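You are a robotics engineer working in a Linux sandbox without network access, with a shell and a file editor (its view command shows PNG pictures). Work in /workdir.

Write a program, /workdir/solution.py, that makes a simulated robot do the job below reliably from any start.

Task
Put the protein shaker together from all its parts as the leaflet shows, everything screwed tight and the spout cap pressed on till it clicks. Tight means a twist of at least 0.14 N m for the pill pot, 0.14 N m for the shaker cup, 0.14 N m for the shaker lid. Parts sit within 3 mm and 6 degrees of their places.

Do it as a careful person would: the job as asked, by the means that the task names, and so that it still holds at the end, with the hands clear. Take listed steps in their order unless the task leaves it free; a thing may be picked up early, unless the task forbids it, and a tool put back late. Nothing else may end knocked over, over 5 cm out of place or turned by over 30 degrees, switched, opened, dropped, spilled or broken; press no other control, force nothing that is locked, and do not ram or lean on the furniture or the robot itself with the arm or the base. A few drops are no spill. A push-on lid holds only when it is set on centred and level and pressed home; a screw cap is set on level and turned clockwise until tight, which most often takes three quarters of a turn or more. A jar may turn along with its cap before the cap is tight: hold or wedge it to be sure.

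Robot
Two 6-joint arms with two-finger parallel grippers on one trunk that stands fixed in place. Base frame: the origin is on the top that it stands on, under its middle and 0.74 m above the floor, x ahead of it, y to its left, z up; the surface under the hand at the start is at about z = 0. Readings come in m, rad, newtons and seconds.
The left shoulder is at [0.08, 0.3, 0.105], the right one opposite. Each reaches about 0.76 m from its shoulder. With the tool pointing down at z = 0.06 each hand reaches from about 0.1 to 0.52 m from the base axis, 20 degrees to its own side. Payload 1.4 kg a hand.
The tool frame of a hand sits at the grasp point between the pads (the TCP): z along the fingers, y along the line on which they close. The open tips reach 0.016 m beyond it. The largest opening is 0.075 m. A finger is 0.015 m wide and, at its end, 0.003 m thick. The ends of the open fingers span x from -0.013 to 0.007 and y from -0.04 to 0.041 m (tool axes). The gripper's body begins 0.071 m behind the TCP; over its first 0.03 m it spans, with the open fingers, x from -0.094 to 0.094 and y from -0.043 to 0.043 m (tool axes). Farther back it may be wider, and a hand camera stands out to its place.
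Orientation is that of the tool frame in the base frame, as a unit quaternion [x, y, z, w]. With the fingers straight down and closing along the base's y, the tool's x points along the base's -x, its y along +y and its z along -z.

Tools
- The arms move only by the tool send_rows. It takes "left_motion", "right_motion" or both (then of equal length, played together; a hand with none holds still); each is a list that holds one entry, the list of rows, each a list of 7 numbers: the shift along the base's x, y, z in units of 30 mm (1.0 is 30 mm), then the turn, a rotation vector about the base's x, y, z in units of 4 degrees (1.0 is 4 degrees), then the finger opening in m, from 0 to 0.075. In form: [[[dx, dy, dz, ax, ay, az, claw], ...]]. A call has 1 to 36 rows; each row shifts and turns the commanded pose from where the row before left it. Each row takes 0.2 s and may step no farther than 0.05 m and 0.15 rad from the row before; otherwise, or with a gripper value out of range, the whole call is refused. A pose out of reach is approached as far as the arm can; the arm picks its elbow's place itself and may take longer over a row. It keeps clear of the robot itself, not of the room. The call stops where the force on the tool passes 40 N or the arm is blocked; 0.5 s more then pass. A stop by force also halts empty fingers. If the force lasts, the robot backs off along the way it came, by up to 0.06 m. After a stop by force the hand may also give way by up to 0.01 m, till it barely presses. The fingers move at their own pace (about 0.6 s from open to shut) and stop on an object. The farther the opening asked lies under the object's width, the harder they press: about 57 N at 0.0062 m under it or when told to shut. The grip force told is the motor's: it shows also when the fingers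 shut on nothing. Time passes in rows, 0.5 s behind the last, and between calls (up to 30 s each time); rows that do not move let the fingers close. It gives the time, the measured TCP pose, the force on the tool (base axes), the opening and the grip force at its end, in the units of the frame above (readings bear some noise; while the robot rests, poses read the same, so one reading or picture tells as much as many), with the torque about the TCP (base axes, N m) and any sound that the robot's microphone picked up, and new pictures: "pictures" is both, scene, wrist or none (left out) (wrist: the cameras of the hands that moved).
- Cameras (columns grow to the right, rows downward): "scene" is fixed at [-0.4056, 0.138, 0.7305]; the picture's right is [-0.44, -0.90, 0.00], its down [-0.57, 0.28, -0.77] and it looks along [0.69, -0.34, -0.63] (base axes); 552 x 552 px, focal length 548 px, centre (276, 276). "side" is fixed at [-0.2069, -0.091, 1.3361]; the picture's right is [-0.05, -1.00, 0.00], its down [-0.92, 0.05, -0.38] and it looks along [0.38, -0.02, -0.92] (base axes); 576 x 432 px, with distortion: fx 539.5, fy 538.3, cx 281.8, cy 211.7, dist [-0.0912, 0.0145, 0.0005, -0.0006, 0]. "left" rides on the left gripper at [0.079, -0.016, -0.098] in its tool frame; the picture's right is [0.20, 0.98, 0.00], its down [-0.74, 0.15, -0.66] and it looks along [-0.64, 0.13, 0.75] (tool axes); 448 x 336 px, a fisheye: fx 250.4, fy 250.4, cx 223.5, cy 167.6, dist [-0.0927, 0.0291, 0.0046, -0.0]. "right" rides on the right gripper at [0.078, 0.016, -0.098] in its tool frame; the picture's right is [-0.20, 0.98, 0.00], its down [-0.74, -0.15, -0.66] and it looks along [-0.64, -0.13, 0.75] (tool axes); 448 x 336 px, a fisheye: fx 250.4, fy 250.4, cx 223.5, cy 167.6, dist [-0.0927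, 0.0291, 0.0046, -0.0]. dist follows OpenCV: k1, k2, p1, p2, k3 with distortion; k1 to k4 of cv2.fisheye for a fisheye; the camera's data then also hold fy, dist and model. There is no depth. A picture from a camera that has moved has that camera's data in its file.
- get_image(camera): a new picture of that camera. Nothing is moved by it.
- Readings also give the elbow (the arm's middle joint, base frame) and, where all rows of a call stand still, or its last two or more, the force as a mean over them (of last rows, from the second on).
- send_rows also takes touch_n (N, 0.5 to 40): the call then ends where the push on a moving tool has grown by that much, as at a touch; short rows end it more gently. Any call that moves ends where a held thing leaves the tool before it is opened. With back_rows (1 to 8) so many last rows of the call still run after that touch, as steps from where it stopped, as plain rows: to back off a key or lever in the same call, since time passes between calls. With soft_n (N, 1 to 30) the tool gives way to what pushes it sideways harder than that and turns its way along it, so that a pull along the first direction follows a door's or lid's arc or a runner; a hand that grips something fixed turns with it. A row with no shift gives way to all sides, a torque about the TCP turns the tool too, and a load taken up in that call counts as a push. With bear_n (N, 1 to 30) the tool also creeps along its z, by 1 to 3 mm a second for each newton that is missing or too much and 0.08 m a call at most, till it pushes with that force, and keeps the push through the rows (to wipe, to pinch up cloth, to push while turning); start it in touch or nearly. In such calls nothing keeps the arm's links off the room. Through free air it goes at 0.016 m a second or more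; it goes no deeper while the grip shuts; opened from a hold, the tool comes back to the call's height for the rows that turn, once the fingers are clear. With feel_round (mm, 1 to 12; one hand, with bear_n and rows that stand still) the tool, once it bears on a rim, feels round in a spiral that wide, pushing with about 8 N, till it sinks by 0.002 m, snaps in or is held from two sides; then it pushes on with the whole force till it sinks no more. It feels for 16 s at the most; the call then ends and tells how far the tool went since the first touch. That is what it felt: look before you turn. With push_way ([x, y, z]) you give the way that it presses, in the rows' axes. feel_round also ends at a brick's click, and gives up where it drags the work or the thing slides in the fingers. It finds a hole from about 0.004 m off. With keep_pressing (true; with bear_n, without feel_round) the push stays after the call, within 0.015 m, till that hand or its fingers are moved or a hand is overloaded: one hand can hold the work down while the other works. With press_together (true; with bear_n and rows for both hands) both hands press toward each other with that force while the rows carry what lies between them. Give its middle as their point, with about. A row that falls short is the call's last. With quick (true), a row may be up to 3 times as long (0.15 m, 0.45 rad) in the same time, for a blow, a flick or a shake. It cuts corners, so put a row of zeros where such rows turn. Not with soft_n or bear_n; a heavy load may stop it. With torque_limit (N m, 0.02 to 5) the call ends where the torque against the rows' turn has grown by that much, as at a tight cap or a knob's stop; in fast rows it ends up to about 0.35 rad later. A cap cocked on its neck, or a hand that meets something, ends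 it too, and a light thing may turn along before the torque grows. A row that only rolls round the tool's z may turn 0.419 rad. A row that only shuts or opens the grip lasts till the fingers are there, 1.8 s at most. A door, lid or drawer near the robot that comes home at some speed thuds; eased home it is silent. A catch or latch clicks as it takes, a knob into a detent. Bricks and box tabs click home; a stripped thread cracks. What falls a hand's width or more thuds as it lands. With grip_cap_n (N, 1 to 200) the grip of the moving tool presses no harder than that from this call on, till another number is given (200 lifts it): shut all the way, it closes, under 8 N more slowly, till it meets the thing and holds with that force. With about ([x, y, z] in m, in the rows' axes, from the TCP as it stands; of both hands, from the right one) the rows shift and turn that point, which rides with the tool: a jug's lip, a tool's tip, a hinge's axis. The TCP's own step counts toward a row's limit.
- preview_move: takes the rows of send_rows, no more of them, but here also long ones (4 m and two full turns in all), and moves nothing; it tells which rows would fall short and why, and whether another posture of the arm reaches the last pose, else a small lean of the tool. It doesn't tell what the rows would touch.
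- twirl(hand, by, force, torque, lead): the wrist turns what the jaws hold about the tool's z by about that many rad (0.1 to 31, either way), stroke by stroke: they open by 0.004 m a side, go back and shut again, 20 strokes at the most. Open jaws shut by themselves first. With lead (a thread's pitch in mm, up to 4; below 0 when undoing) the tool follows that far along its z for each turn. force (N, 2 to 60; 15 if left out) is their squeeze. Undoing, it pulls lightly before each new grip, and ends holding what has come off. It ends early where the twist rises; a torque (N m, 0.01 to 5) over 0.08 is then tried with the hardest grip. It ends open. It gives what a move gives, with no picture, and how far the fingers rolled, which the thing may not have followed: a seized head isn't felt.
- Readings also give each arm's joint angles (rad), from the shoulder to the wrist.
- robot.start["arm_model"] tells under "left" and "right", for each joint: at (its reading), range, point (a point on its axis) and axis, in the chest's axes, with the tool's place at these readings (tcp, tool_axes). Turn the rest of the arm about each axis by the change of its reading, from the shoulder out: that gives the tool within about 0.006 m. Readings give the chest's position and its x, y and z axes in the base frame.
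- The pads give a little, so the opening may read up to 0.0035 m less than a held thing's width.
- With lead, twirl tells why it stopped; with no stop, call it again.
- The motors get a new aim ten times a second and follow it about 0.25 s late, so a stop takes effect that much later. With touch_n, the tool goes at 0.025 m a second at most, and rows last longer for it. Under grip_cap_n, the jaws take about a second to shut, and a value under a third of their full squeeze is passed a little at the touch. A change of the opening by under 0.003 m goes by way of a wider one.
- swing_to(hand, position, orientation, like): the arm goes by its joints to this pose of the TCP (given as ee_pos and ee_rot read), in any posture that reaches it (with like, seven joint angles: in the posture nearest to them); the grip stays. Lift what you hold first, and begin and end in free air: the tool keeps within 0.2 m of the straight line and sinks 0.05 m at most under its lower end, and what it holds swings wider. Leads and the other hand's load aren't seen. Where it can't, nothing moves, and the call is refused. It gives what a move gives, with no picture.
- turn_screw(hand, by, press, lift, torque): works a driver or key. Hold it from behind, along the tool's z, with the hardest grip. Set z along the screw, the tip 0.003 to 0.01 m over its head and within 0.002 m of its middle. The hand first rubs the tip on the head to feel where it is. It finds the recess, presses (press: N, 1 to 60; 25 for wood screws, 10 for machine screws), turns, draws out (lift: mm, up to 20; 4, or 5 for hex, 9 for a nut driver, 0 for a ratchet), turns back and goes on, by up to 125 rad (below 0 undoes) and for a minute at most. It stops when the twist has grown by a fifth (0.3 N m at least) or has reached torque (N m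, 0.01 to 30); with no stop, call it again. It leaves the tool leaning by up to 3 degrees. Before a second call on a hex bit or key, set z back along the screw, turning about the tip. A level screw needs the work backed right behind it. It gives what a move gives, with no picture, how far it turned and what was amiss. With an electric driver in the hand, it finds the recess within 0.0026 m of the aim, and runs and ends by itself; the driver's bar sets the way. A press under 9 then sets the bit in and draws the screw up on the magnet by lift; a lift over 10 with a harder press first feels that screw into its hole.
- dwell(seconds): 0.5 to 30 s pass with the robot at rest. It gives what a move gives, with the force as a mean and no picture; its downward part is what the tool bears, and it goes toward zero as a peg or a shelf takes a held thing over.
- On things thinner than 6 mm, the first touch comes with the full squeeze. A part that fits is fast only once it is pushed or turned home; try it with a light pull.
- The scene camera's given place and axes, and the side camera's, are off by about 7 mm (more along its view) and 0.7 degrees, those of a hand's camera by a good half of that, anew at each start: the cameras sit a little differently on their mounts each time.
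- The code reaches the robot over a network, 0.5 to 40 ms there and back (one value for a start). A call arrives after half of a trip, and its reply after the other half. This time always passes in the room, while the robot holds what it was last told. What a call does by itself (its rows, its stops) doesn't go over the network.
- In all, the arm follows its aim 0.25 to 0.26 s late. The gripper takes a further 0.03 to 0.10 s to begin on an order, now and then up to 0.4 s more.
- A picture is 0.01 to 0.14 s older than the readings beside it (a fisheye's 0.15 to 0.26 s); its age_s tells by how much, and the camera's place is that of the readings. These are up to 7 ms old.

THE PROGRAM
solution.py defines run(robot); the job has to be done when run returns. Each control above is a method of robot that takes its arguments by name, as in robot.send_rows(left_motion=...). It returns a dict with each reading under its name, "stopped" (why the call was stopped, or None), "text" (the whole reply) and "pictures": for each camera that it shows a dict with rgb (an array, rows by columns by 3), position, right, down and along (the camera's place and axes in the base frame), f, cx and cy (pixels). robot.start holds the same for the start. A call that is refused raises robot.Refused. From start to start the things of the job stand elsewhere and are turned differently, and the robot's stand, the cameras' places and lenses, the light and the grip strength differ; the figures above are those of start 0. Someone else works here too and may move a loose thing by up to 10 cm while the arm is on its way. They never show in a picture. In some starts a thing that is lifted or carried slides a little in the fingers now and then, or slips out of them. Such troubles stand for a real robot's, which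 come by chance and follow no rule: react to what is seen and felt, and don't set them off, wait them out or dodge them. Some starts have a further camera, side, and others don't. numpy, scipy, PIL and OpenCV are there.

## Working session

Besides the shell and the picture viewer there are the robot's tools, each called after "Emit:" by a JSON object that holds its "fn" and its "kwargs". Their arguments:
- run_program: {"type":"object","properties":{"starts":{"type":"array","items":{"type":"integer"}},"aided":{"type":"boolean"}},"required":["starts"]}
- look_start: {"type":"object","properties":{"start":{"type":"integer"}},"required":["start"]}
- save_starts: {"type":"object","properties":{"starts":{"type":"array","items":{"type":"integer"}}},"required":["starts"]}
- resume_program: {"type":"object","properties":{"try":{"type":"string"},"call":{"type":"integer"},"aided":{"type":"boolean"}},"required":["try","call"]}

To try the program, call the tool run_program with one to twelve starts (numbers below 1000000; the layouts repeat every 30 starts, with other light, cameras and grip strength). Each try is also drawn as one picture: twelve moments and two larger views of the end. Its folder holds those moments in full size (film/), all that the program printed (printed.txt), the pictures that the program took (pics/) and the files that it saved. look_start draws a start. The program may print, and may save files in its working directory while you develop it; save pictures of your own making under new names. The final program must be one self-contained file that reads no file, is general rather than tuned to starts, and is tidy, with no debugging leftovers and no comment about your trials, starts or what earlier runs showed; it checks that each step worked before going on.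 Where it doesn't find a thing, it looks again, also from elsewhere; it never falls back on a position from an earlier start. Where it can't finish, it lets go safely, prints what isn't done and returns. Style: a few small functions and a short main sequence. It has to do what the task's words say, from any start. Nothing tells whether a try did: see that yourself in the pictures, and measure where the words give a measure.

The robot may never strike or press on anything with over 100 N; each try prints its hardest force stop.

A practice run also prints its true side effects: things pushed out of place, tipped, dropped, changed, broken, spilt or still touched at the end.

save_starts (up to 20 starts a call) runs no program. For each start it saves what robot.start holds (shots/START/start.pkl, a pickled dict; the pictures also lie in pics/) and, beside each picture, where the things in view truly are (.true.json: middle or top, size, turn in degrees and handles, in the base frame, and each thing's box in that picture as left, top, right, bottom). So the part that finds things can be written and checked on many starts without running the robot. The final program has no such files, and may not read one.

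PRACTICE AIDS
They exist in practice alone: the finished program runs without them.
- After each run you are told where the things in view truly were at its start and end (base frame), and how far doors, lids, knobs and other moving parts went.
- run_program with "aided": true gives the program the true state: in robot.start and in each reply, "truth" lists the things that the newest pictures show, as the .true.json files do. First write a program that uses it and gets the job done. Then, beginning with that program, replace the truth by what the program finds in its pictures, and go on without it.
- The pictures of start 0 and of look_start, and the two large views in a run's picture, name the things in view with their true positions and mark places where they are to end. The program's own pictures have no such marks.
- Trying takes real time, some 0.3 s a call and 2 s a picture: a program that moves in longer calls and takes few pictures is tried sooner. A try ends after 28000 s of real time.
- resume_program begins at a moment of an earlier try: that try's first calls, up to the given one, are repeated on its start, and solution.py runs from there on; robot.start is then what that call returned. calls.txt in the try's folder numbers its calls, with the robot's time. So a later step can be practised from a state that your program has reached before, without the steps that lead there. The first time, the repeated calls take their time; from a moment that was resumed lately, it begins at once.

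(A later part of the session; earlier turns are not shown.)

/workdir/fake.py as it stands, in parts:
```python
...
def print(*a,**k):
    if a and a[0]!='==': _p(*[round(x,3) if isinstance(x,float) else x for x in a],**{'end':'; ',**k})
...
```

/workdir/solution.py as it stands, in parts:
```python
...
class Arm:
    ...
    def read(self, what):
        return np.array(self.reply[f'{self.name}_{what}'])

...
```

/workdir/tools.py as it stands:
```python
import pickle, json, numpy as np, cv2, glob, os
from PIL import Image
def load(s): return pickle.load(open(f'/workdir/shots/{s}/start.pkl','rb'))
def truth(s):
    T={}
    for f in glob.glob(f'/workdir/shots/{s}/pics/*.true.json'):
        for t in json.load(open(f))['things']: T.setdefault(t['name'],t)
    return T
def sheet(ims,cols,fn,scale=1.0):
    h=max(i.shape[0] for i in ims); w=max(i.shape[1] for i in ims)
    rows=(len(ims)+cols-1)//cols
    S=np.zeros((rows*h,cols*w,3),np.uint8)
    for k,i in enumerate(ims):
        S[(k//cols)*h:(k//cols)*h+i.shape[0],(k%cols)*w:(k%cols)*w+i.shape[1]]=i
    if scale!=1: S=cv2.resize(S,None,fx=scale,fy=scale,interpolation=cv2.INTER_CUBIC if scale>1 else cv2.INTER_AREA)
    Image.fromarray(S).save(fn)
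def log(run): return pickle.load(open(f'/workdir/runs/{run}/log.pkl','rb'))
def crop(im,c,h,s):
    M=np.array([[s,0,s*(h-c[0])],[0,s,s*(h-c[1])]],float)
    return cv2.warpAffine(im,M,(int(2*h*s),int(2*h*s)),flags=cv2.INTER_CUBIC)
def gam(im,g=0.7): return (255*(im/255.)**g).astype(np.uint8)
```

Emit:
{"fn": "run_program", "kwargs": {"starts": [0], "aided": true}}

```text
start 0: the program ran to its end; ended at 286 s after 93 calls; force stops 0; side effects: none; picture: runs/020_start0/film.png
truly, at the start (base frame, m): powder pot middle [0.306, -0.023, 0.025], turned 176.0 degrees; powder scoop middle [0.09, 0.122, 0.022], turned 77.0 degrees; pill divider middle [0.113, -0.162, 0.012], turned -63.0 degrees; carry loop middle [0.449, -0.112, 0.004], turned -62.0 degrees; mixing grid middle [0.276, -0.129, 0.01], turned -45.0 degrees; pill pot middle [0.14, -0.072, 0.019], turned -137.0 degrees; shaker cup middle [0.544, -0.204, 0.081], turned 151.0 degrees; shaker lid middle [0.363, -0.274, 0.016], turned -121.0 degrees; spout cap middle [0.225, -0.217, 0.01], turned 156.0 degrees; red day pod middle [0.508, -0.446, 0.014], turned -41.0 degrees; green day pod middle [0.566, -0.388, 0.014], turned -48.0 degrees; blue day pod middle [0.624, -0.33, 0.014], turned -39.0 degrees; leaflet middle [0.475, 0.112, 0.133], turned -48.0 degrees; yellow day pod middle [0.558, -0.496, 0.014], turned -43.0 degrees; purple day pod middle [0.616, -0.438, 0.014], turned -47.0 degrees; pink day pod middle [0.674, -0.38, 0.014], turned -42.0 degrees
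truly, at the end (base frame, m): powder pot middle [0.306, -0.023, 0.025], turned 176.0 degrees; powder scoop middle [0.09, 0.122, 0.022], turned 77.0 degrees; pill divider middle [0.113, -0.162, 0.012], turned -63.0 degrees; carry loop middle [0.449, -0.112, 0.004], turned -62.0 degrees; mixing grid middle [0.276, -0.129, 0.01], turned -45.0 degrees; pill pot middle [0.14, -0.072, 0.019], turned -137.0 degrees; shaker cup middle [0.544, -0.204, 0.081], turned 151.0 degrees; shaker lid middle [0.363, -0.274, 0.016], turned -121.0 degrees; spout cap middle [0.225, -0.217, 0.01], turned 156.0 degrees; red day pod middle [0.508, -0.446, 0.014], turned -41.0 degrees; leaflet middle [0.475, 0.112, 0.133], turned -48.0 degrees; green day pod middle [0.566, -0.388, 0.014], turned -48.0 degrees; yellow day pod middle [0.558, -0.496, 0.014], turned -43.0 degrees; purple day pod middle [0.616, -0.438, 0.014], turned -47.0 degrees; blue day pod middle [0.624, -0.33, 0.014], turned -39.0 degrees
== scoop
Traceback (most recent call last):
  File "solution.py", line 1481, in run
    try: _run(Spy(robot))
         ~~~~^^^^^^^^^^^^
  File "solution.py", line 1448, in run
    step(bench, part)
    ~~~~^^^^^^^^^^^^^
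  File "solution.py", line 1338, in insert
    arm, side = bring(bench, part)
                ~~~~~^^^^^^^^^^^^^
  File "solution.py", line 1320, in bring
    choice = fetch(bench, part)
  File "solution.py", line 1256, in fetch
    raise Trouble(f'no way to bring the {part.name} to the shaker')
<run_path>.Trouble: no way to bring the scoop to the shaker

calls 94 cpu 37
```

Emit:
{"fn": "run_program", "kwargs": {"starts": [4], "aided": true}}

```text
start 4: the program ran to its end; ended at 386 s after 195 calls; force stops 0; side effects: shake pill pot is still touched; shake cup is still touched; picture: runs/021_start4/film.png
truly, at the start (base frame, m): powder pot middle [0.359, -0.123, 0.025], turned -166.0 degrees; powder scoop middle [0.441, -0.208, 0.022], turned 38.0 degrees; pill divider middle [0.087, -0.089, 0.012], turned 60.0 degrees; carry loop middle [0.513, -0.154, 0.004], turned -172.0 degrees; mixing grid middle [0.276, -0.175, 0.01], turned -145.0 degrees; pill pot middle [0.292, -0.041, 0.019], turned 173.0 degrees; shaker cup middle [0.252, -0.427, 0.081], turned -76.0 degrees; shaker lid middle [0.405, -0.288, 0.016], turned -116.0 degrees; spout cap middle [0.185, -0.096, 0.01], turned 129.0 degrees; red day pod middle [0.544, -0.482, 0.014], turned -41.0 degrees; green day pod middle [0.602, -0.424, 0.014], turned -48.0 degrees; blue day pod middle [0.66, -0.366, 0.014], turned -39.0 degrees; leaflet middle [0.522, 0.083, 0.133], turned -45.0 degrees; yellow day pod middle [0.593, -0.531, 0.014], turned -43.0 degrees; purple day pod middle [0.651, -0.473, 0.014], turned -47.0 degrees; pink day pod middle [0.709, -0.415, 0.014], turned -42.0 degrees
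truly, at the end (base frame, m): powder pot middle [0.15, 0.002, 0.025], turned -29.0 degrees; powder scoop middle [0.15, 0.003, 0.026], turned 168.0 degrees; pill divider middle [0.151, 0.006, 0.065], turned -13.0 degrees; carry loop middle [0.513, -0.154, 0.004], turned -172.0 degrees; mixing grid middle [0.276, -0.175, 0.01], turned -145.0 degrees; pill pot middle [0.15, 0.002, 0.059], turned 116.0 degrees; shaker cup middle [0.149, -0.001, 0.168], turned 27.0 degrees; shaker lid middle [0.318, -0.261, 0.016], turned -123.0 degrees; spout cap middle [0.185, -0.096, 0.01], turned 129.0 degrees; leaflet middle [0.522, 0.083, 0.133], turned -45.0 degrees
 0.5  1.2 -2.2] lag [-1.2  1.6 -0.4] Fz 1.3 Tz 0.02 w 0.0104 true [-0.1  2.1 43.5] tilt 1 0 yaw -13.0 115.0
   #150 l line [0.6 0.5 0.8] lag [-0.9  2.3  0. ] Fz 0.3 Tz 0.01 w 0.0104 true [-0.1  1.1 34.5] tilt 1 0 yaw -13.0 115.0
   #152 l line [ 0.4 -0.1  1.7] lag [-0.4  2.3  1.4] Fz 1.8 Tz 0.02 w 0.0104 true [-0.1  0.1 31.5] tilt 1 0 yaw -13.0 115.0
   #154 l lowered [ 0.2 -0.9  0.3] lag [-0.1  1.8  2.6] Fz 7.7 Tz -0.01 w 0.0104 true [-0.2  0.1  0.5] tilt 1 0 yaw -14.0 115.0
   #157 l seated 0.32 along [-0.4  0.7  1.8] [-0.2 -1.3  0.5] lag [ 0.7  0.9 -0.6] Fz -1.3 Tz 0.04 w 0.0205 true [-0.1 -0.9  1.5] tilt 0 0 yaw -13.0 116.0
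== cup
stroke 0.04151317402139863 [103.1  43.1] hold 0.008798165431067994 -104.46522324200961
   #174 r line [ 0.5 -4.6  0.4] lag [-0.  -1.8 -0.4] Fz 0.3 Tz 0.05 w 0.0571 true [ 1. -4. 29.] tilt 0 0 yaw 27.0 116.0
   #177 r line [-1.8 -1.  -7.5] lag [-1.3 -4.9 -2.5] Fz 2.1 Tz 0.02 w 0.0571 true [ 0. -4. 14.] tilt 1 0 yaw 27.0 116.0
   #180 r line [-1.9 -2.1 -1.8] lag [-2.3 -5.6 -3.6] Fz -4.3 Tz 0.02 w 0.0571 true [ 0. -4. 16.] tilt 2 0 yaw 27.0 116.0
   #183 r line [-2.2 -3.2 -1.6] lag [-2.8 -7.5 -4.8] Fz -4.7 Tz -0.01 w 0.0571 true [ 0. -4. 16.] tilt 2 0 yaw 27.0 116.0
   #186 r line [-2.9 -3.8 -2.2] lag [ -4.2 -10.1  -5.4] Fz -4.7 Tz 0.01 w 0.0571 true [-1. -4. 16.] tilt 3 0 yaw 27.0 116.0
   #189 r lowered [-3.9 -1.4  5.8] lag [ -5.  -14.   -3.7] Fz 4.2 Tz -0.04 w 0.0571 true [ 1. -4. 11.] tilt 3 0 yaw 27.0 116.0
   #192 r line [-1.  -4.9 -1.4] lag [-0.5 -0.9 -2. ] Fz -2.9 Tz 0.05 w 0.0571 true [ 0. -3. 27.] tilt 1 0 yaw 27.0 116.0
Traceback (most recent call last):
  File "solution.py", line 1481, in run
    try: _run(Spy(robot))
         ~~~~^^^^^^^^^^^^
  File "solution.py", line 1448, in run
    step(bench, part)
    ~~~~^^^^^^^^^^^^^
  File "solution.py", line 1401, in screw_on
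    seat = lower(bench, arm, helper if part is CUP else arm, np.mean(stroke), THREAD)
  File "solution.py", line 1298, in lower
    seat = line_up(bench, arm, eye, side)
  File "solution.py", line 1287, in line_up
    off = off_seat(bench, arm, eye)
  File "solution.py", line 1177, in off_seat
    return (pose if eye is arm else sight(bench, view, arm.load, pose, 0.008).pose)[:3, 3] - seat
                                    ~~~~~^^^^^^^^^^^^^^^^^^^^^^^^^^^^^^^^^^^^
  File "solution.py", line 1141, in sight
    raise Trouble(f'the {part.name} is not seen where it should be')
<run_path>.Trouble: the cup is not seen where it should be

calls 196 cpu 36
```

```bash
cd /workdir && cat runs/021_start4/printed.txt | cut -c1-220 | head -50; python3 replay.py 021_start4 168 195 >/dev/null; ls runs/021_start4/film
```

```text
== scoop
   #51 r line [-0.6  0.6  0.4] lag [-0.8  0.7  0.5] Fz 0.2 Tz 0.0 w 0.0107 true [-1.  0. 65.] tilt 0 0 yaw 31.0 -166.0
   #53 r line [-0.7  0.6  0.4] lag [-0.8  0.5  0.9] Fz 0.9 Tz 0.01 w 0.0107 true [-1.  0. 53.] tilt 0 0 yaw 31.0 -166.0
   #55 r line [0.  1.  0.6] lag [-0.9  1.2  1.5] Fz 0.5 Tz 0.0 w 0.0107 true [ 0.  0. 49.] tilt 0 0 yaw 31.0 -166.0
   #57 r line [-0.3 -0.2 -0.7] lag [-0.9  1.   0.6] Fz 1.0 Tz -0.04 w 0.0107 true [-1. -1. 47.] tilt 0 0 yaw 31.0 -166.0
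   #59 r lowered [ 0.5 -1.4 -0.8] lag [-0.9  0.   0.4] Fz 1.9 Tz -0.01 w 0.0107 true [ 0. -2. 14.] tilt 0 0 yaw 31.0 -166.0
   #62 r seated 0.48 along [-0.9 -0.3  1.9] [ 0.8 -1.5  0.1] lag [ 0.4  1.  -3.2] Fz -0.9 Tz -0.02 w 0.0197 true [ 0. -2.  0.] tilt 0 0 yaw 31.0 -166.0
== pill pot
   #72 r line [-0.1  1.  -0.3] lag [ 0.4 -0.4  1.1] Fz 1.1 Tz 0.0 w 0.0568 true [ 0.  1. 29.] tilt 0 0 yaw 158.0 -166.0
   #74 r line [ 0.6  0.4 -0.6] lag [0.6 0.2 0. ] Fz 0.3 Tz -0.02 w 0.0568 true [ 0.  0. 17.] tilt 0 0 yaw 158.0 -166.0
   #76 r line [ 0.7 -0.2 -2.2] lag [ 0.9 -0.2 -0.3] Fz 1.0 Tz -0.03 w 0.0568 true [ 0. -1. 13.] tilt 0 0 yaw 158.0 -166.0
   #78 r lowered [ 0.3 -0.3 -2.3] lag [ 0.7 -0.4 -0.7] Fz 1.0 Tz 0.0 w 0.0568 true [0. 0. 5.] tilt 0 0 yaw 158.0 -166.0
   #79 r stroke [0. 0. 0.] lag [-0.8  5.3  3.1] Fz 8.2 Tz 0.06 w 0.0568 true [ 0. -1.  4.] tilt 0 0 yaw 84.0 -169.0
   #85 r stroke [0. 0. 0.] lag [-2.4  5.3  4.6] Fz 11.7 Tz 0.07 w 0.057 true [0. 0. 3.] tilt 0 0 yaw -65.0 -173.0
   #91 r stroke [0. 0. 0.] lag [-2.4  6.   4.1] Fz 12.3 Tz 0.03 w 0.0564 true [0. 0. 1.] tilt 0 0 yaw 145.0 -177.0
   #96 r stroke [0. 0. 0.] lag [-6.7  1.1  4.6] Fz 11.6 Tz 0.04 w 0.0569 true [0. 1. 1.] tilt 0 0 yaw 41.0 -179.0
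aloft 0.013552576635847803 [-53.5 -73.5] [ 300. -120.   95.] hold 0.029193578976906952 -60.79185516522893 -0.1736481776669303
   #106 r stroke [0. 0. 0.] lag [-1.5 -0.1  0.1] Fz 0.7 Tz 0.08 w 0.0569 true [0. 0. 0.] tilt 0 0 yaw -33.0 117.0
   #111 r stroke [0. 0. 0.] lag [-1.1  0.1 -0.1] Fz -2.1 Tz 0.04 w 0.0568 true [0. 0. 0.] tilt 0 0 yaw -33.0 137.0
   #116 r stroke [0. 0. 0.] lag [-0.6  0.4 -0.6] Fz 1.4 Tz 0.06 w 0.0568 true [0. 0. 0.] tilt 0 0 yaw -33.0 156.0
   #121 r stroke [0. 0. 0.] lag [-1.8 -0.5  0.6] Fz 0.3 Tz 0.23 w 0.0568 true [0. 0. 1.] tilt 0 0 yaw -32.0 175.0
   #126 TEXT stopped in row 5 (right hand): the torque grew by the amount asked; the commanded pose is now the measured one
STOP the right arm stopped: stopped in row 5 (right hand): the torque grew by the amount asked; the commanded pose is now the measured one left 470.00000000000006 10.869538129609566
   #126 r stop [0. 0. 0.] lag [0. 0. 0.] Fz -1.8 Tz -0.06 w 0.0568 true [0. 0. 0.] tilt 1 1 yaw -24.0 -169.0
site 0.2388586918750616 [150.   0.]
== divider
   #148 l line [ 0.5  1.2 -2.2] lag [-1.2  1.6 -0.4] Fz 1.3 Tz 0.02 w 0.0104 true [-0.1  2.1 43.5] tilt 1 0 yaw -13.0 115.0
   #150 l line [0.6 0.5 0.8] lag [-0.9  2.3  0. ] Fz 0.3 Tz 0.01 w 0.0104 true [-0.1  1.1 34.5] tilt 1 0 yaw -13.0 115.0
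   #152 l line [ 0.4 -0.1  1.7] lag [-0.4  2.3  1.4] Fz 1.8 Tz 0.02 w 0.0104 true [-0.1  0.1 31.5] tilt 1 0 yaw -13.0 115.0
   #154 l lowered [ 0.2 -0.9  0.3] lag [-0.1  1.8  2.6] Fz 7.7 Tz -0.01 w 0.0104 true [-0.2  0.1  0.5] tilt 1 0 yaw -14.0 115.0
   #157 l seated 0.32 along [-0.4  0.7  1.8] [-0.2 -1.3  0.5] lag [ 0.7  0.9 -0.6] Fz -1.3 Tz 0.04 w 0.0205 true [-0.1 -0.9  1.5] tilt 0 0 yaw -13.0 116.0
== cup
stroke 0.04151317402139863 [103.1  43.1] hold 0.008798165431067994 -104.46522324200961
   #174 r line [ 0.5 -4.6  0.4] lag [-0.  -1.8 -0.4] Fz 0.3 Tz 0.05 w 0.0571 true [ 1. -4. 29.] tilt 0 0 yaw 27.0 116.0
   #177 r line [-1.8 -1.  -7.5] lag [-1.3 -4.9 -2.5] Fz 2.1 Tz 0.02 w 0.0571 true [ 0. -4. 14.] tilt 1 0 yaw 27.0 116.0
   #180 r line [-1.9 -2.1 -1.8] lag [-2.3 -5.6 -3.6] Fz -4.3 Tz 0.02 w 0.0571 true [ 0. -4. 16.] tilt 2 0 yaw 27.0 116.0
   #183 r line [-2.2 -3.2 -1.6] lag [-2.8 -7.5 -4.8] Fz -4.7 Tz -0.01 w 0.0571 true [ 0. -4. 16.] tilt 2 0 yaw 27.0 116.0
   #186 r line [-2.9 -3.8 -2.2] lag [ -4.2 -10.1  -5.4] Fz -4.7 Tz 0.01 w 0.0571 true [-1. -4. 16.] tilt 3 0 yaw 27.0 116.0
   #189 r lowered [-3.9 -1.4  5.8] lag [ -5.  -14.   -3.7] Fz 4.2 Tz -0.04 w 0.0571 true [ 1. -4. 11.] tilt 3 0 yaw 27.0 116.0
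   #192 r line [-1.  -4.9 -1.4] lag [-0.5 -0.9 -2. ] Fz -2.9 Tz 0.05 w 0.0571 true [ 0. -3. 27.] tilt 1 0 yaw 27.0 116.0
Traceback (most recent call last):
  File "solution.py", line 1481, in run
    try: _run(Spy(robot))
         ~~~~^^^^^^^^^^^^
  File "solution.py", line 1448, in run
    step(bench, part)
    ~~~~^^^^^^^^^^^^^
  File "solution.py", line 1401, in screw_on
    seat = lower(bench, arm, helper if part is CUP else arm, np.mean(stroke), THREAD)
  File "solution.py", line 1298, in lower
00_0s.png
01_20s.png
02_37s.png
03_67s.png
04_108s.png
05_129s.png
06_152s.png
07_189s.png
08_231s.png
09_293s.png
10_345s.png
11_386s.png
```

View /workdir/runs/021_start4/film.png

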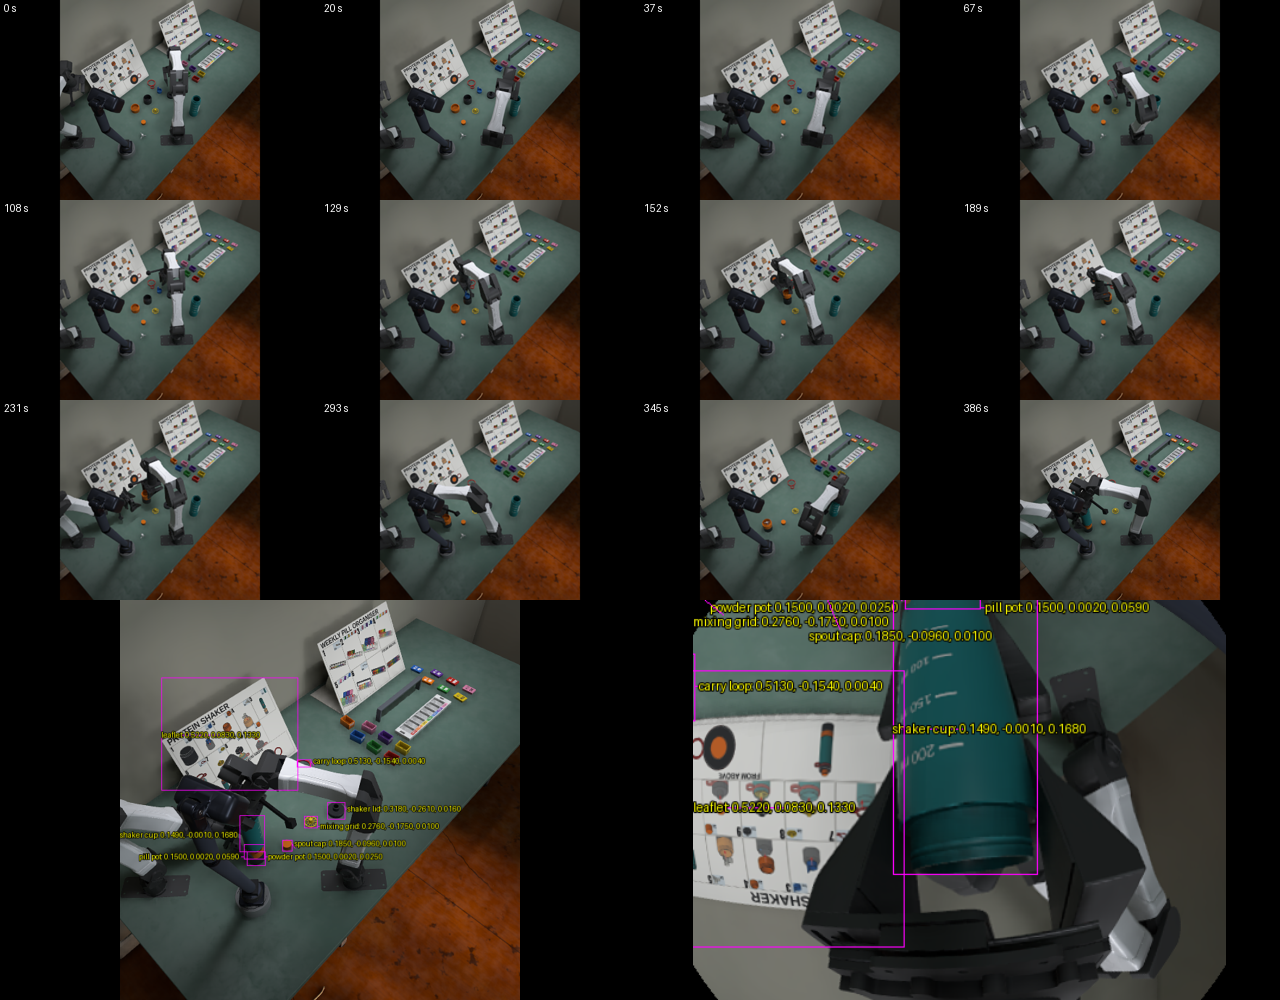

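View /workdir/v/a.png

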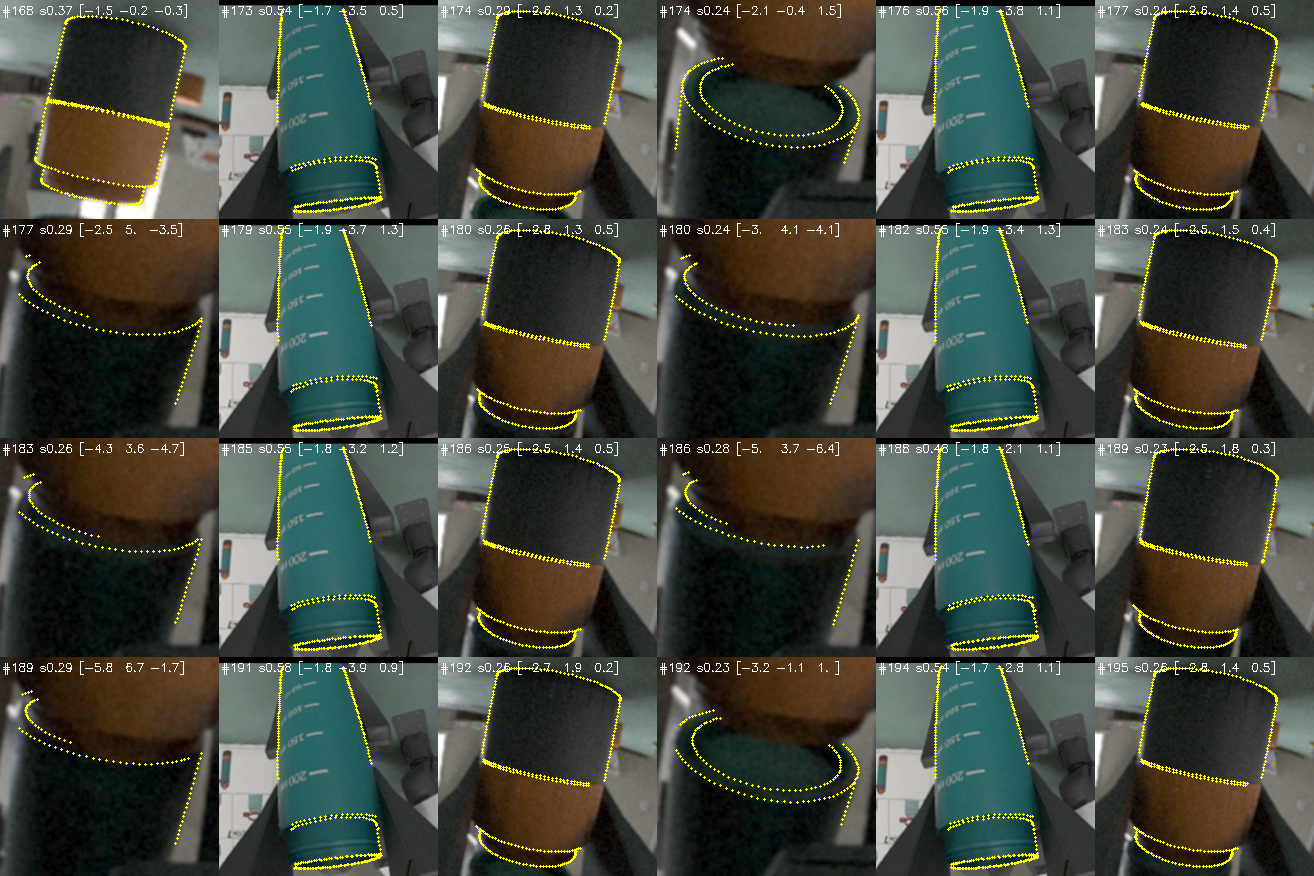

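```bash
cd /workdir && python3 -c "
from tools import *
L=log('021_start4')
ims=[]
for k in (168,169,170,171,172,173,174,186):
    n,kw,r=L[k]
    print(k,n,{a:b for a,b in kw.items() if 'motion' not in a},[a for a in kw if 'motion' in a],list((r.get('pictures') or {})), r['left_width'], r['left_ee_pos'], r['left_force'])
    for c,p in (r.get('pictures') or {}).items(): ims.append(gam(p['rgb']))
sheet(ims[:4],2,'v/b.png',1.2)
"
```

```text
168 send_rows {'pictures': 'wrist'} ['left_motion'] ['left'] 0.075 [0.1688, 0.0607, 0.0755] [0.5, 1.1, 1.6]
169 send_rows {} ['left_motion'] [] 0.075 [0.1643, 0.0596, 0.0751] [1.9, -1.0, 0.6]
170 send_rows {} ['left_motion'] [] 0.075 [0.1467, 0.0001, 0.0634] [0.1, 1.8, 1.6]
171 send_rows {'grip_cap_n': 20} ['left_motion'] [] 0.0575 [0.1479, -0.0008, 0.0634] [0.2, 0.4, 0.7]
172 send_rows {} ['right_motion'] [] 0.0575 [0.1477, -0.0008, 0.0634] [-0.4, -0.6, 0.5]
173 send_rows {'pictures': 'wrist'} ['right_motion'] ['right'] 0.0575 [0.1477, -0.0008, 0.0634] [-0.9, -0.1, 0.0]
174 send_rows {'pictures': 'wrist'} ['left_motion'] ['left'] 0.0575 [0.1477, -0.0008, 0.0634] [0.3, 0.5, 0.2]
186 send_rows {'pictures': 'wrist'} ['left_motion'] ['left'] 0.0575 [0.1478, -0.0007, 0.0634] [0.3, 1.6, 0.6]
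```

View /workdir/v/b.png

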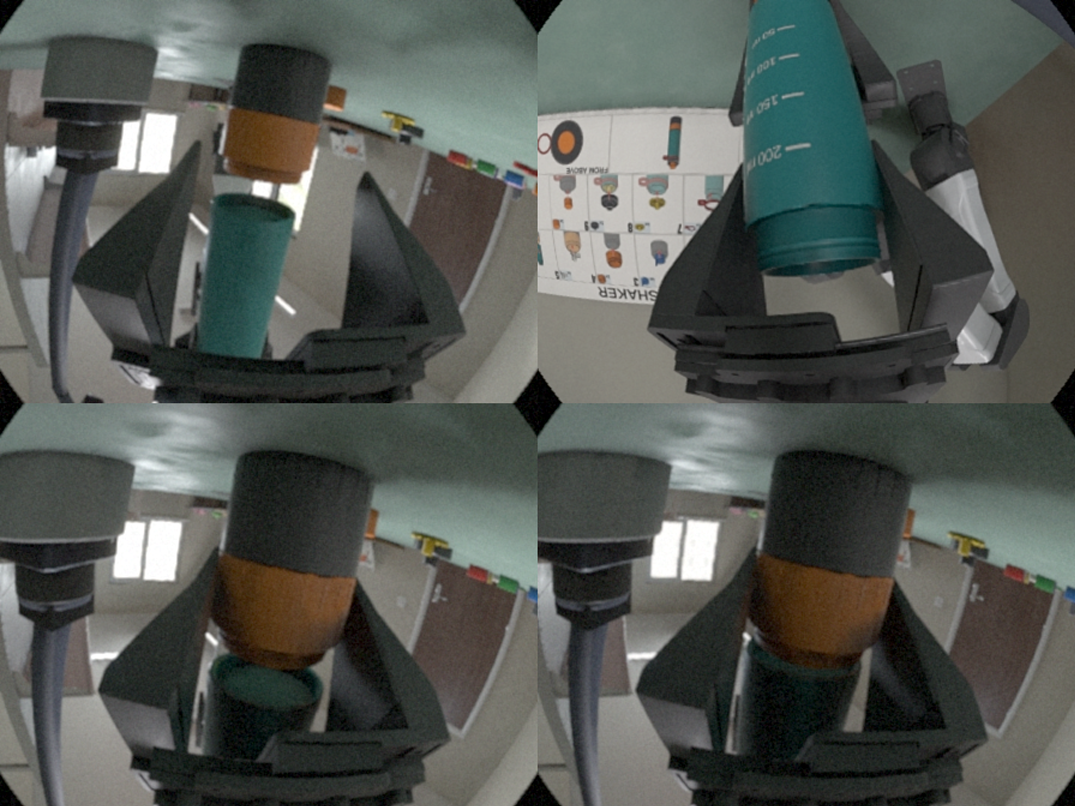

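```bash
cd /workdir && cat > t.py <<'E'
from tools import *
REPLAY=True
exec(open('solution.py').read())
L=log('021_start4')
for k in (171,174,186,189):
    r=L[k][2]
    for h in ('left','right'):
        R=Rotation.from_quat(r[h+'_ee_rot']).as_matrix()
        print(k,h,np.array(r[h+'_ee_pos'])*1e3,'tilt %.1f'%np.degrees(np.arccos(-R[2,2])),'roll %.1f'%np.degrees(np.arcsin(R[2,1])),r[h+'_force'],r[h+'_ft_torque'])
im=np.array(Image.open('runs/021_start4/film/11_386s.png').convert('RGB')); print(im.shape)
a=gam(crop(im,(im.shape[1]*0.33,im.shape[0]*0.52),70,5),0.55)
b=gam(crop(L[185][2]['pictures']['right']['rgb'],(240,70),70,5),0.55)
sheet([a,b],2,'v/b.png')
E
python3 t.py
```

```text
171 left [147.9  -0.8  63.4] tilt 67.3 roll 1.5 [0.2, 0.4, 0.7] [0.06, 0.05, 0.02]
171 right [147.7  -9.7 230.7] tilt 30.1 roll 3.2 [-0.1, -1.3, -0.9] [-0.03, 0.04, 0.0]
174 left [147.7  -0.8  63.4] tilt 67.3 roll 1.5 [0.3, 0.5, 0.2] [0.01, 0.0, -0.01]
174 right [147.7  -7.  227. ] tilt 29.9 roll 3.1 [-0.4, -0.4, 1.1] [-0.07, 0.05, 0.0]
186 left [147.8  -0.7  63.4] tilt 67.3 roll 1.5 [0.3, 1.6, 0.6] [-0.23, 0.11, -0.02]
186 right [148.7  -4.3 216.7] tilt 27.5 roll 3.0 [-1.7, -3.6, -5.0] [-0.14, 0.0, -0.03]
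189 left [147.8  -0.6  63.3] tilt 67.3 roll 1.4 [0.9, 2.3, 0.3] [-0.41, 0.18, -0.01]
189 right [150.7  -4.4 210.6] tilt 27.1 roll 3.1 [-2.4, -3.2, 2.8] [-0.14, 0.07, -0.04]
(400, 640, 3)
```

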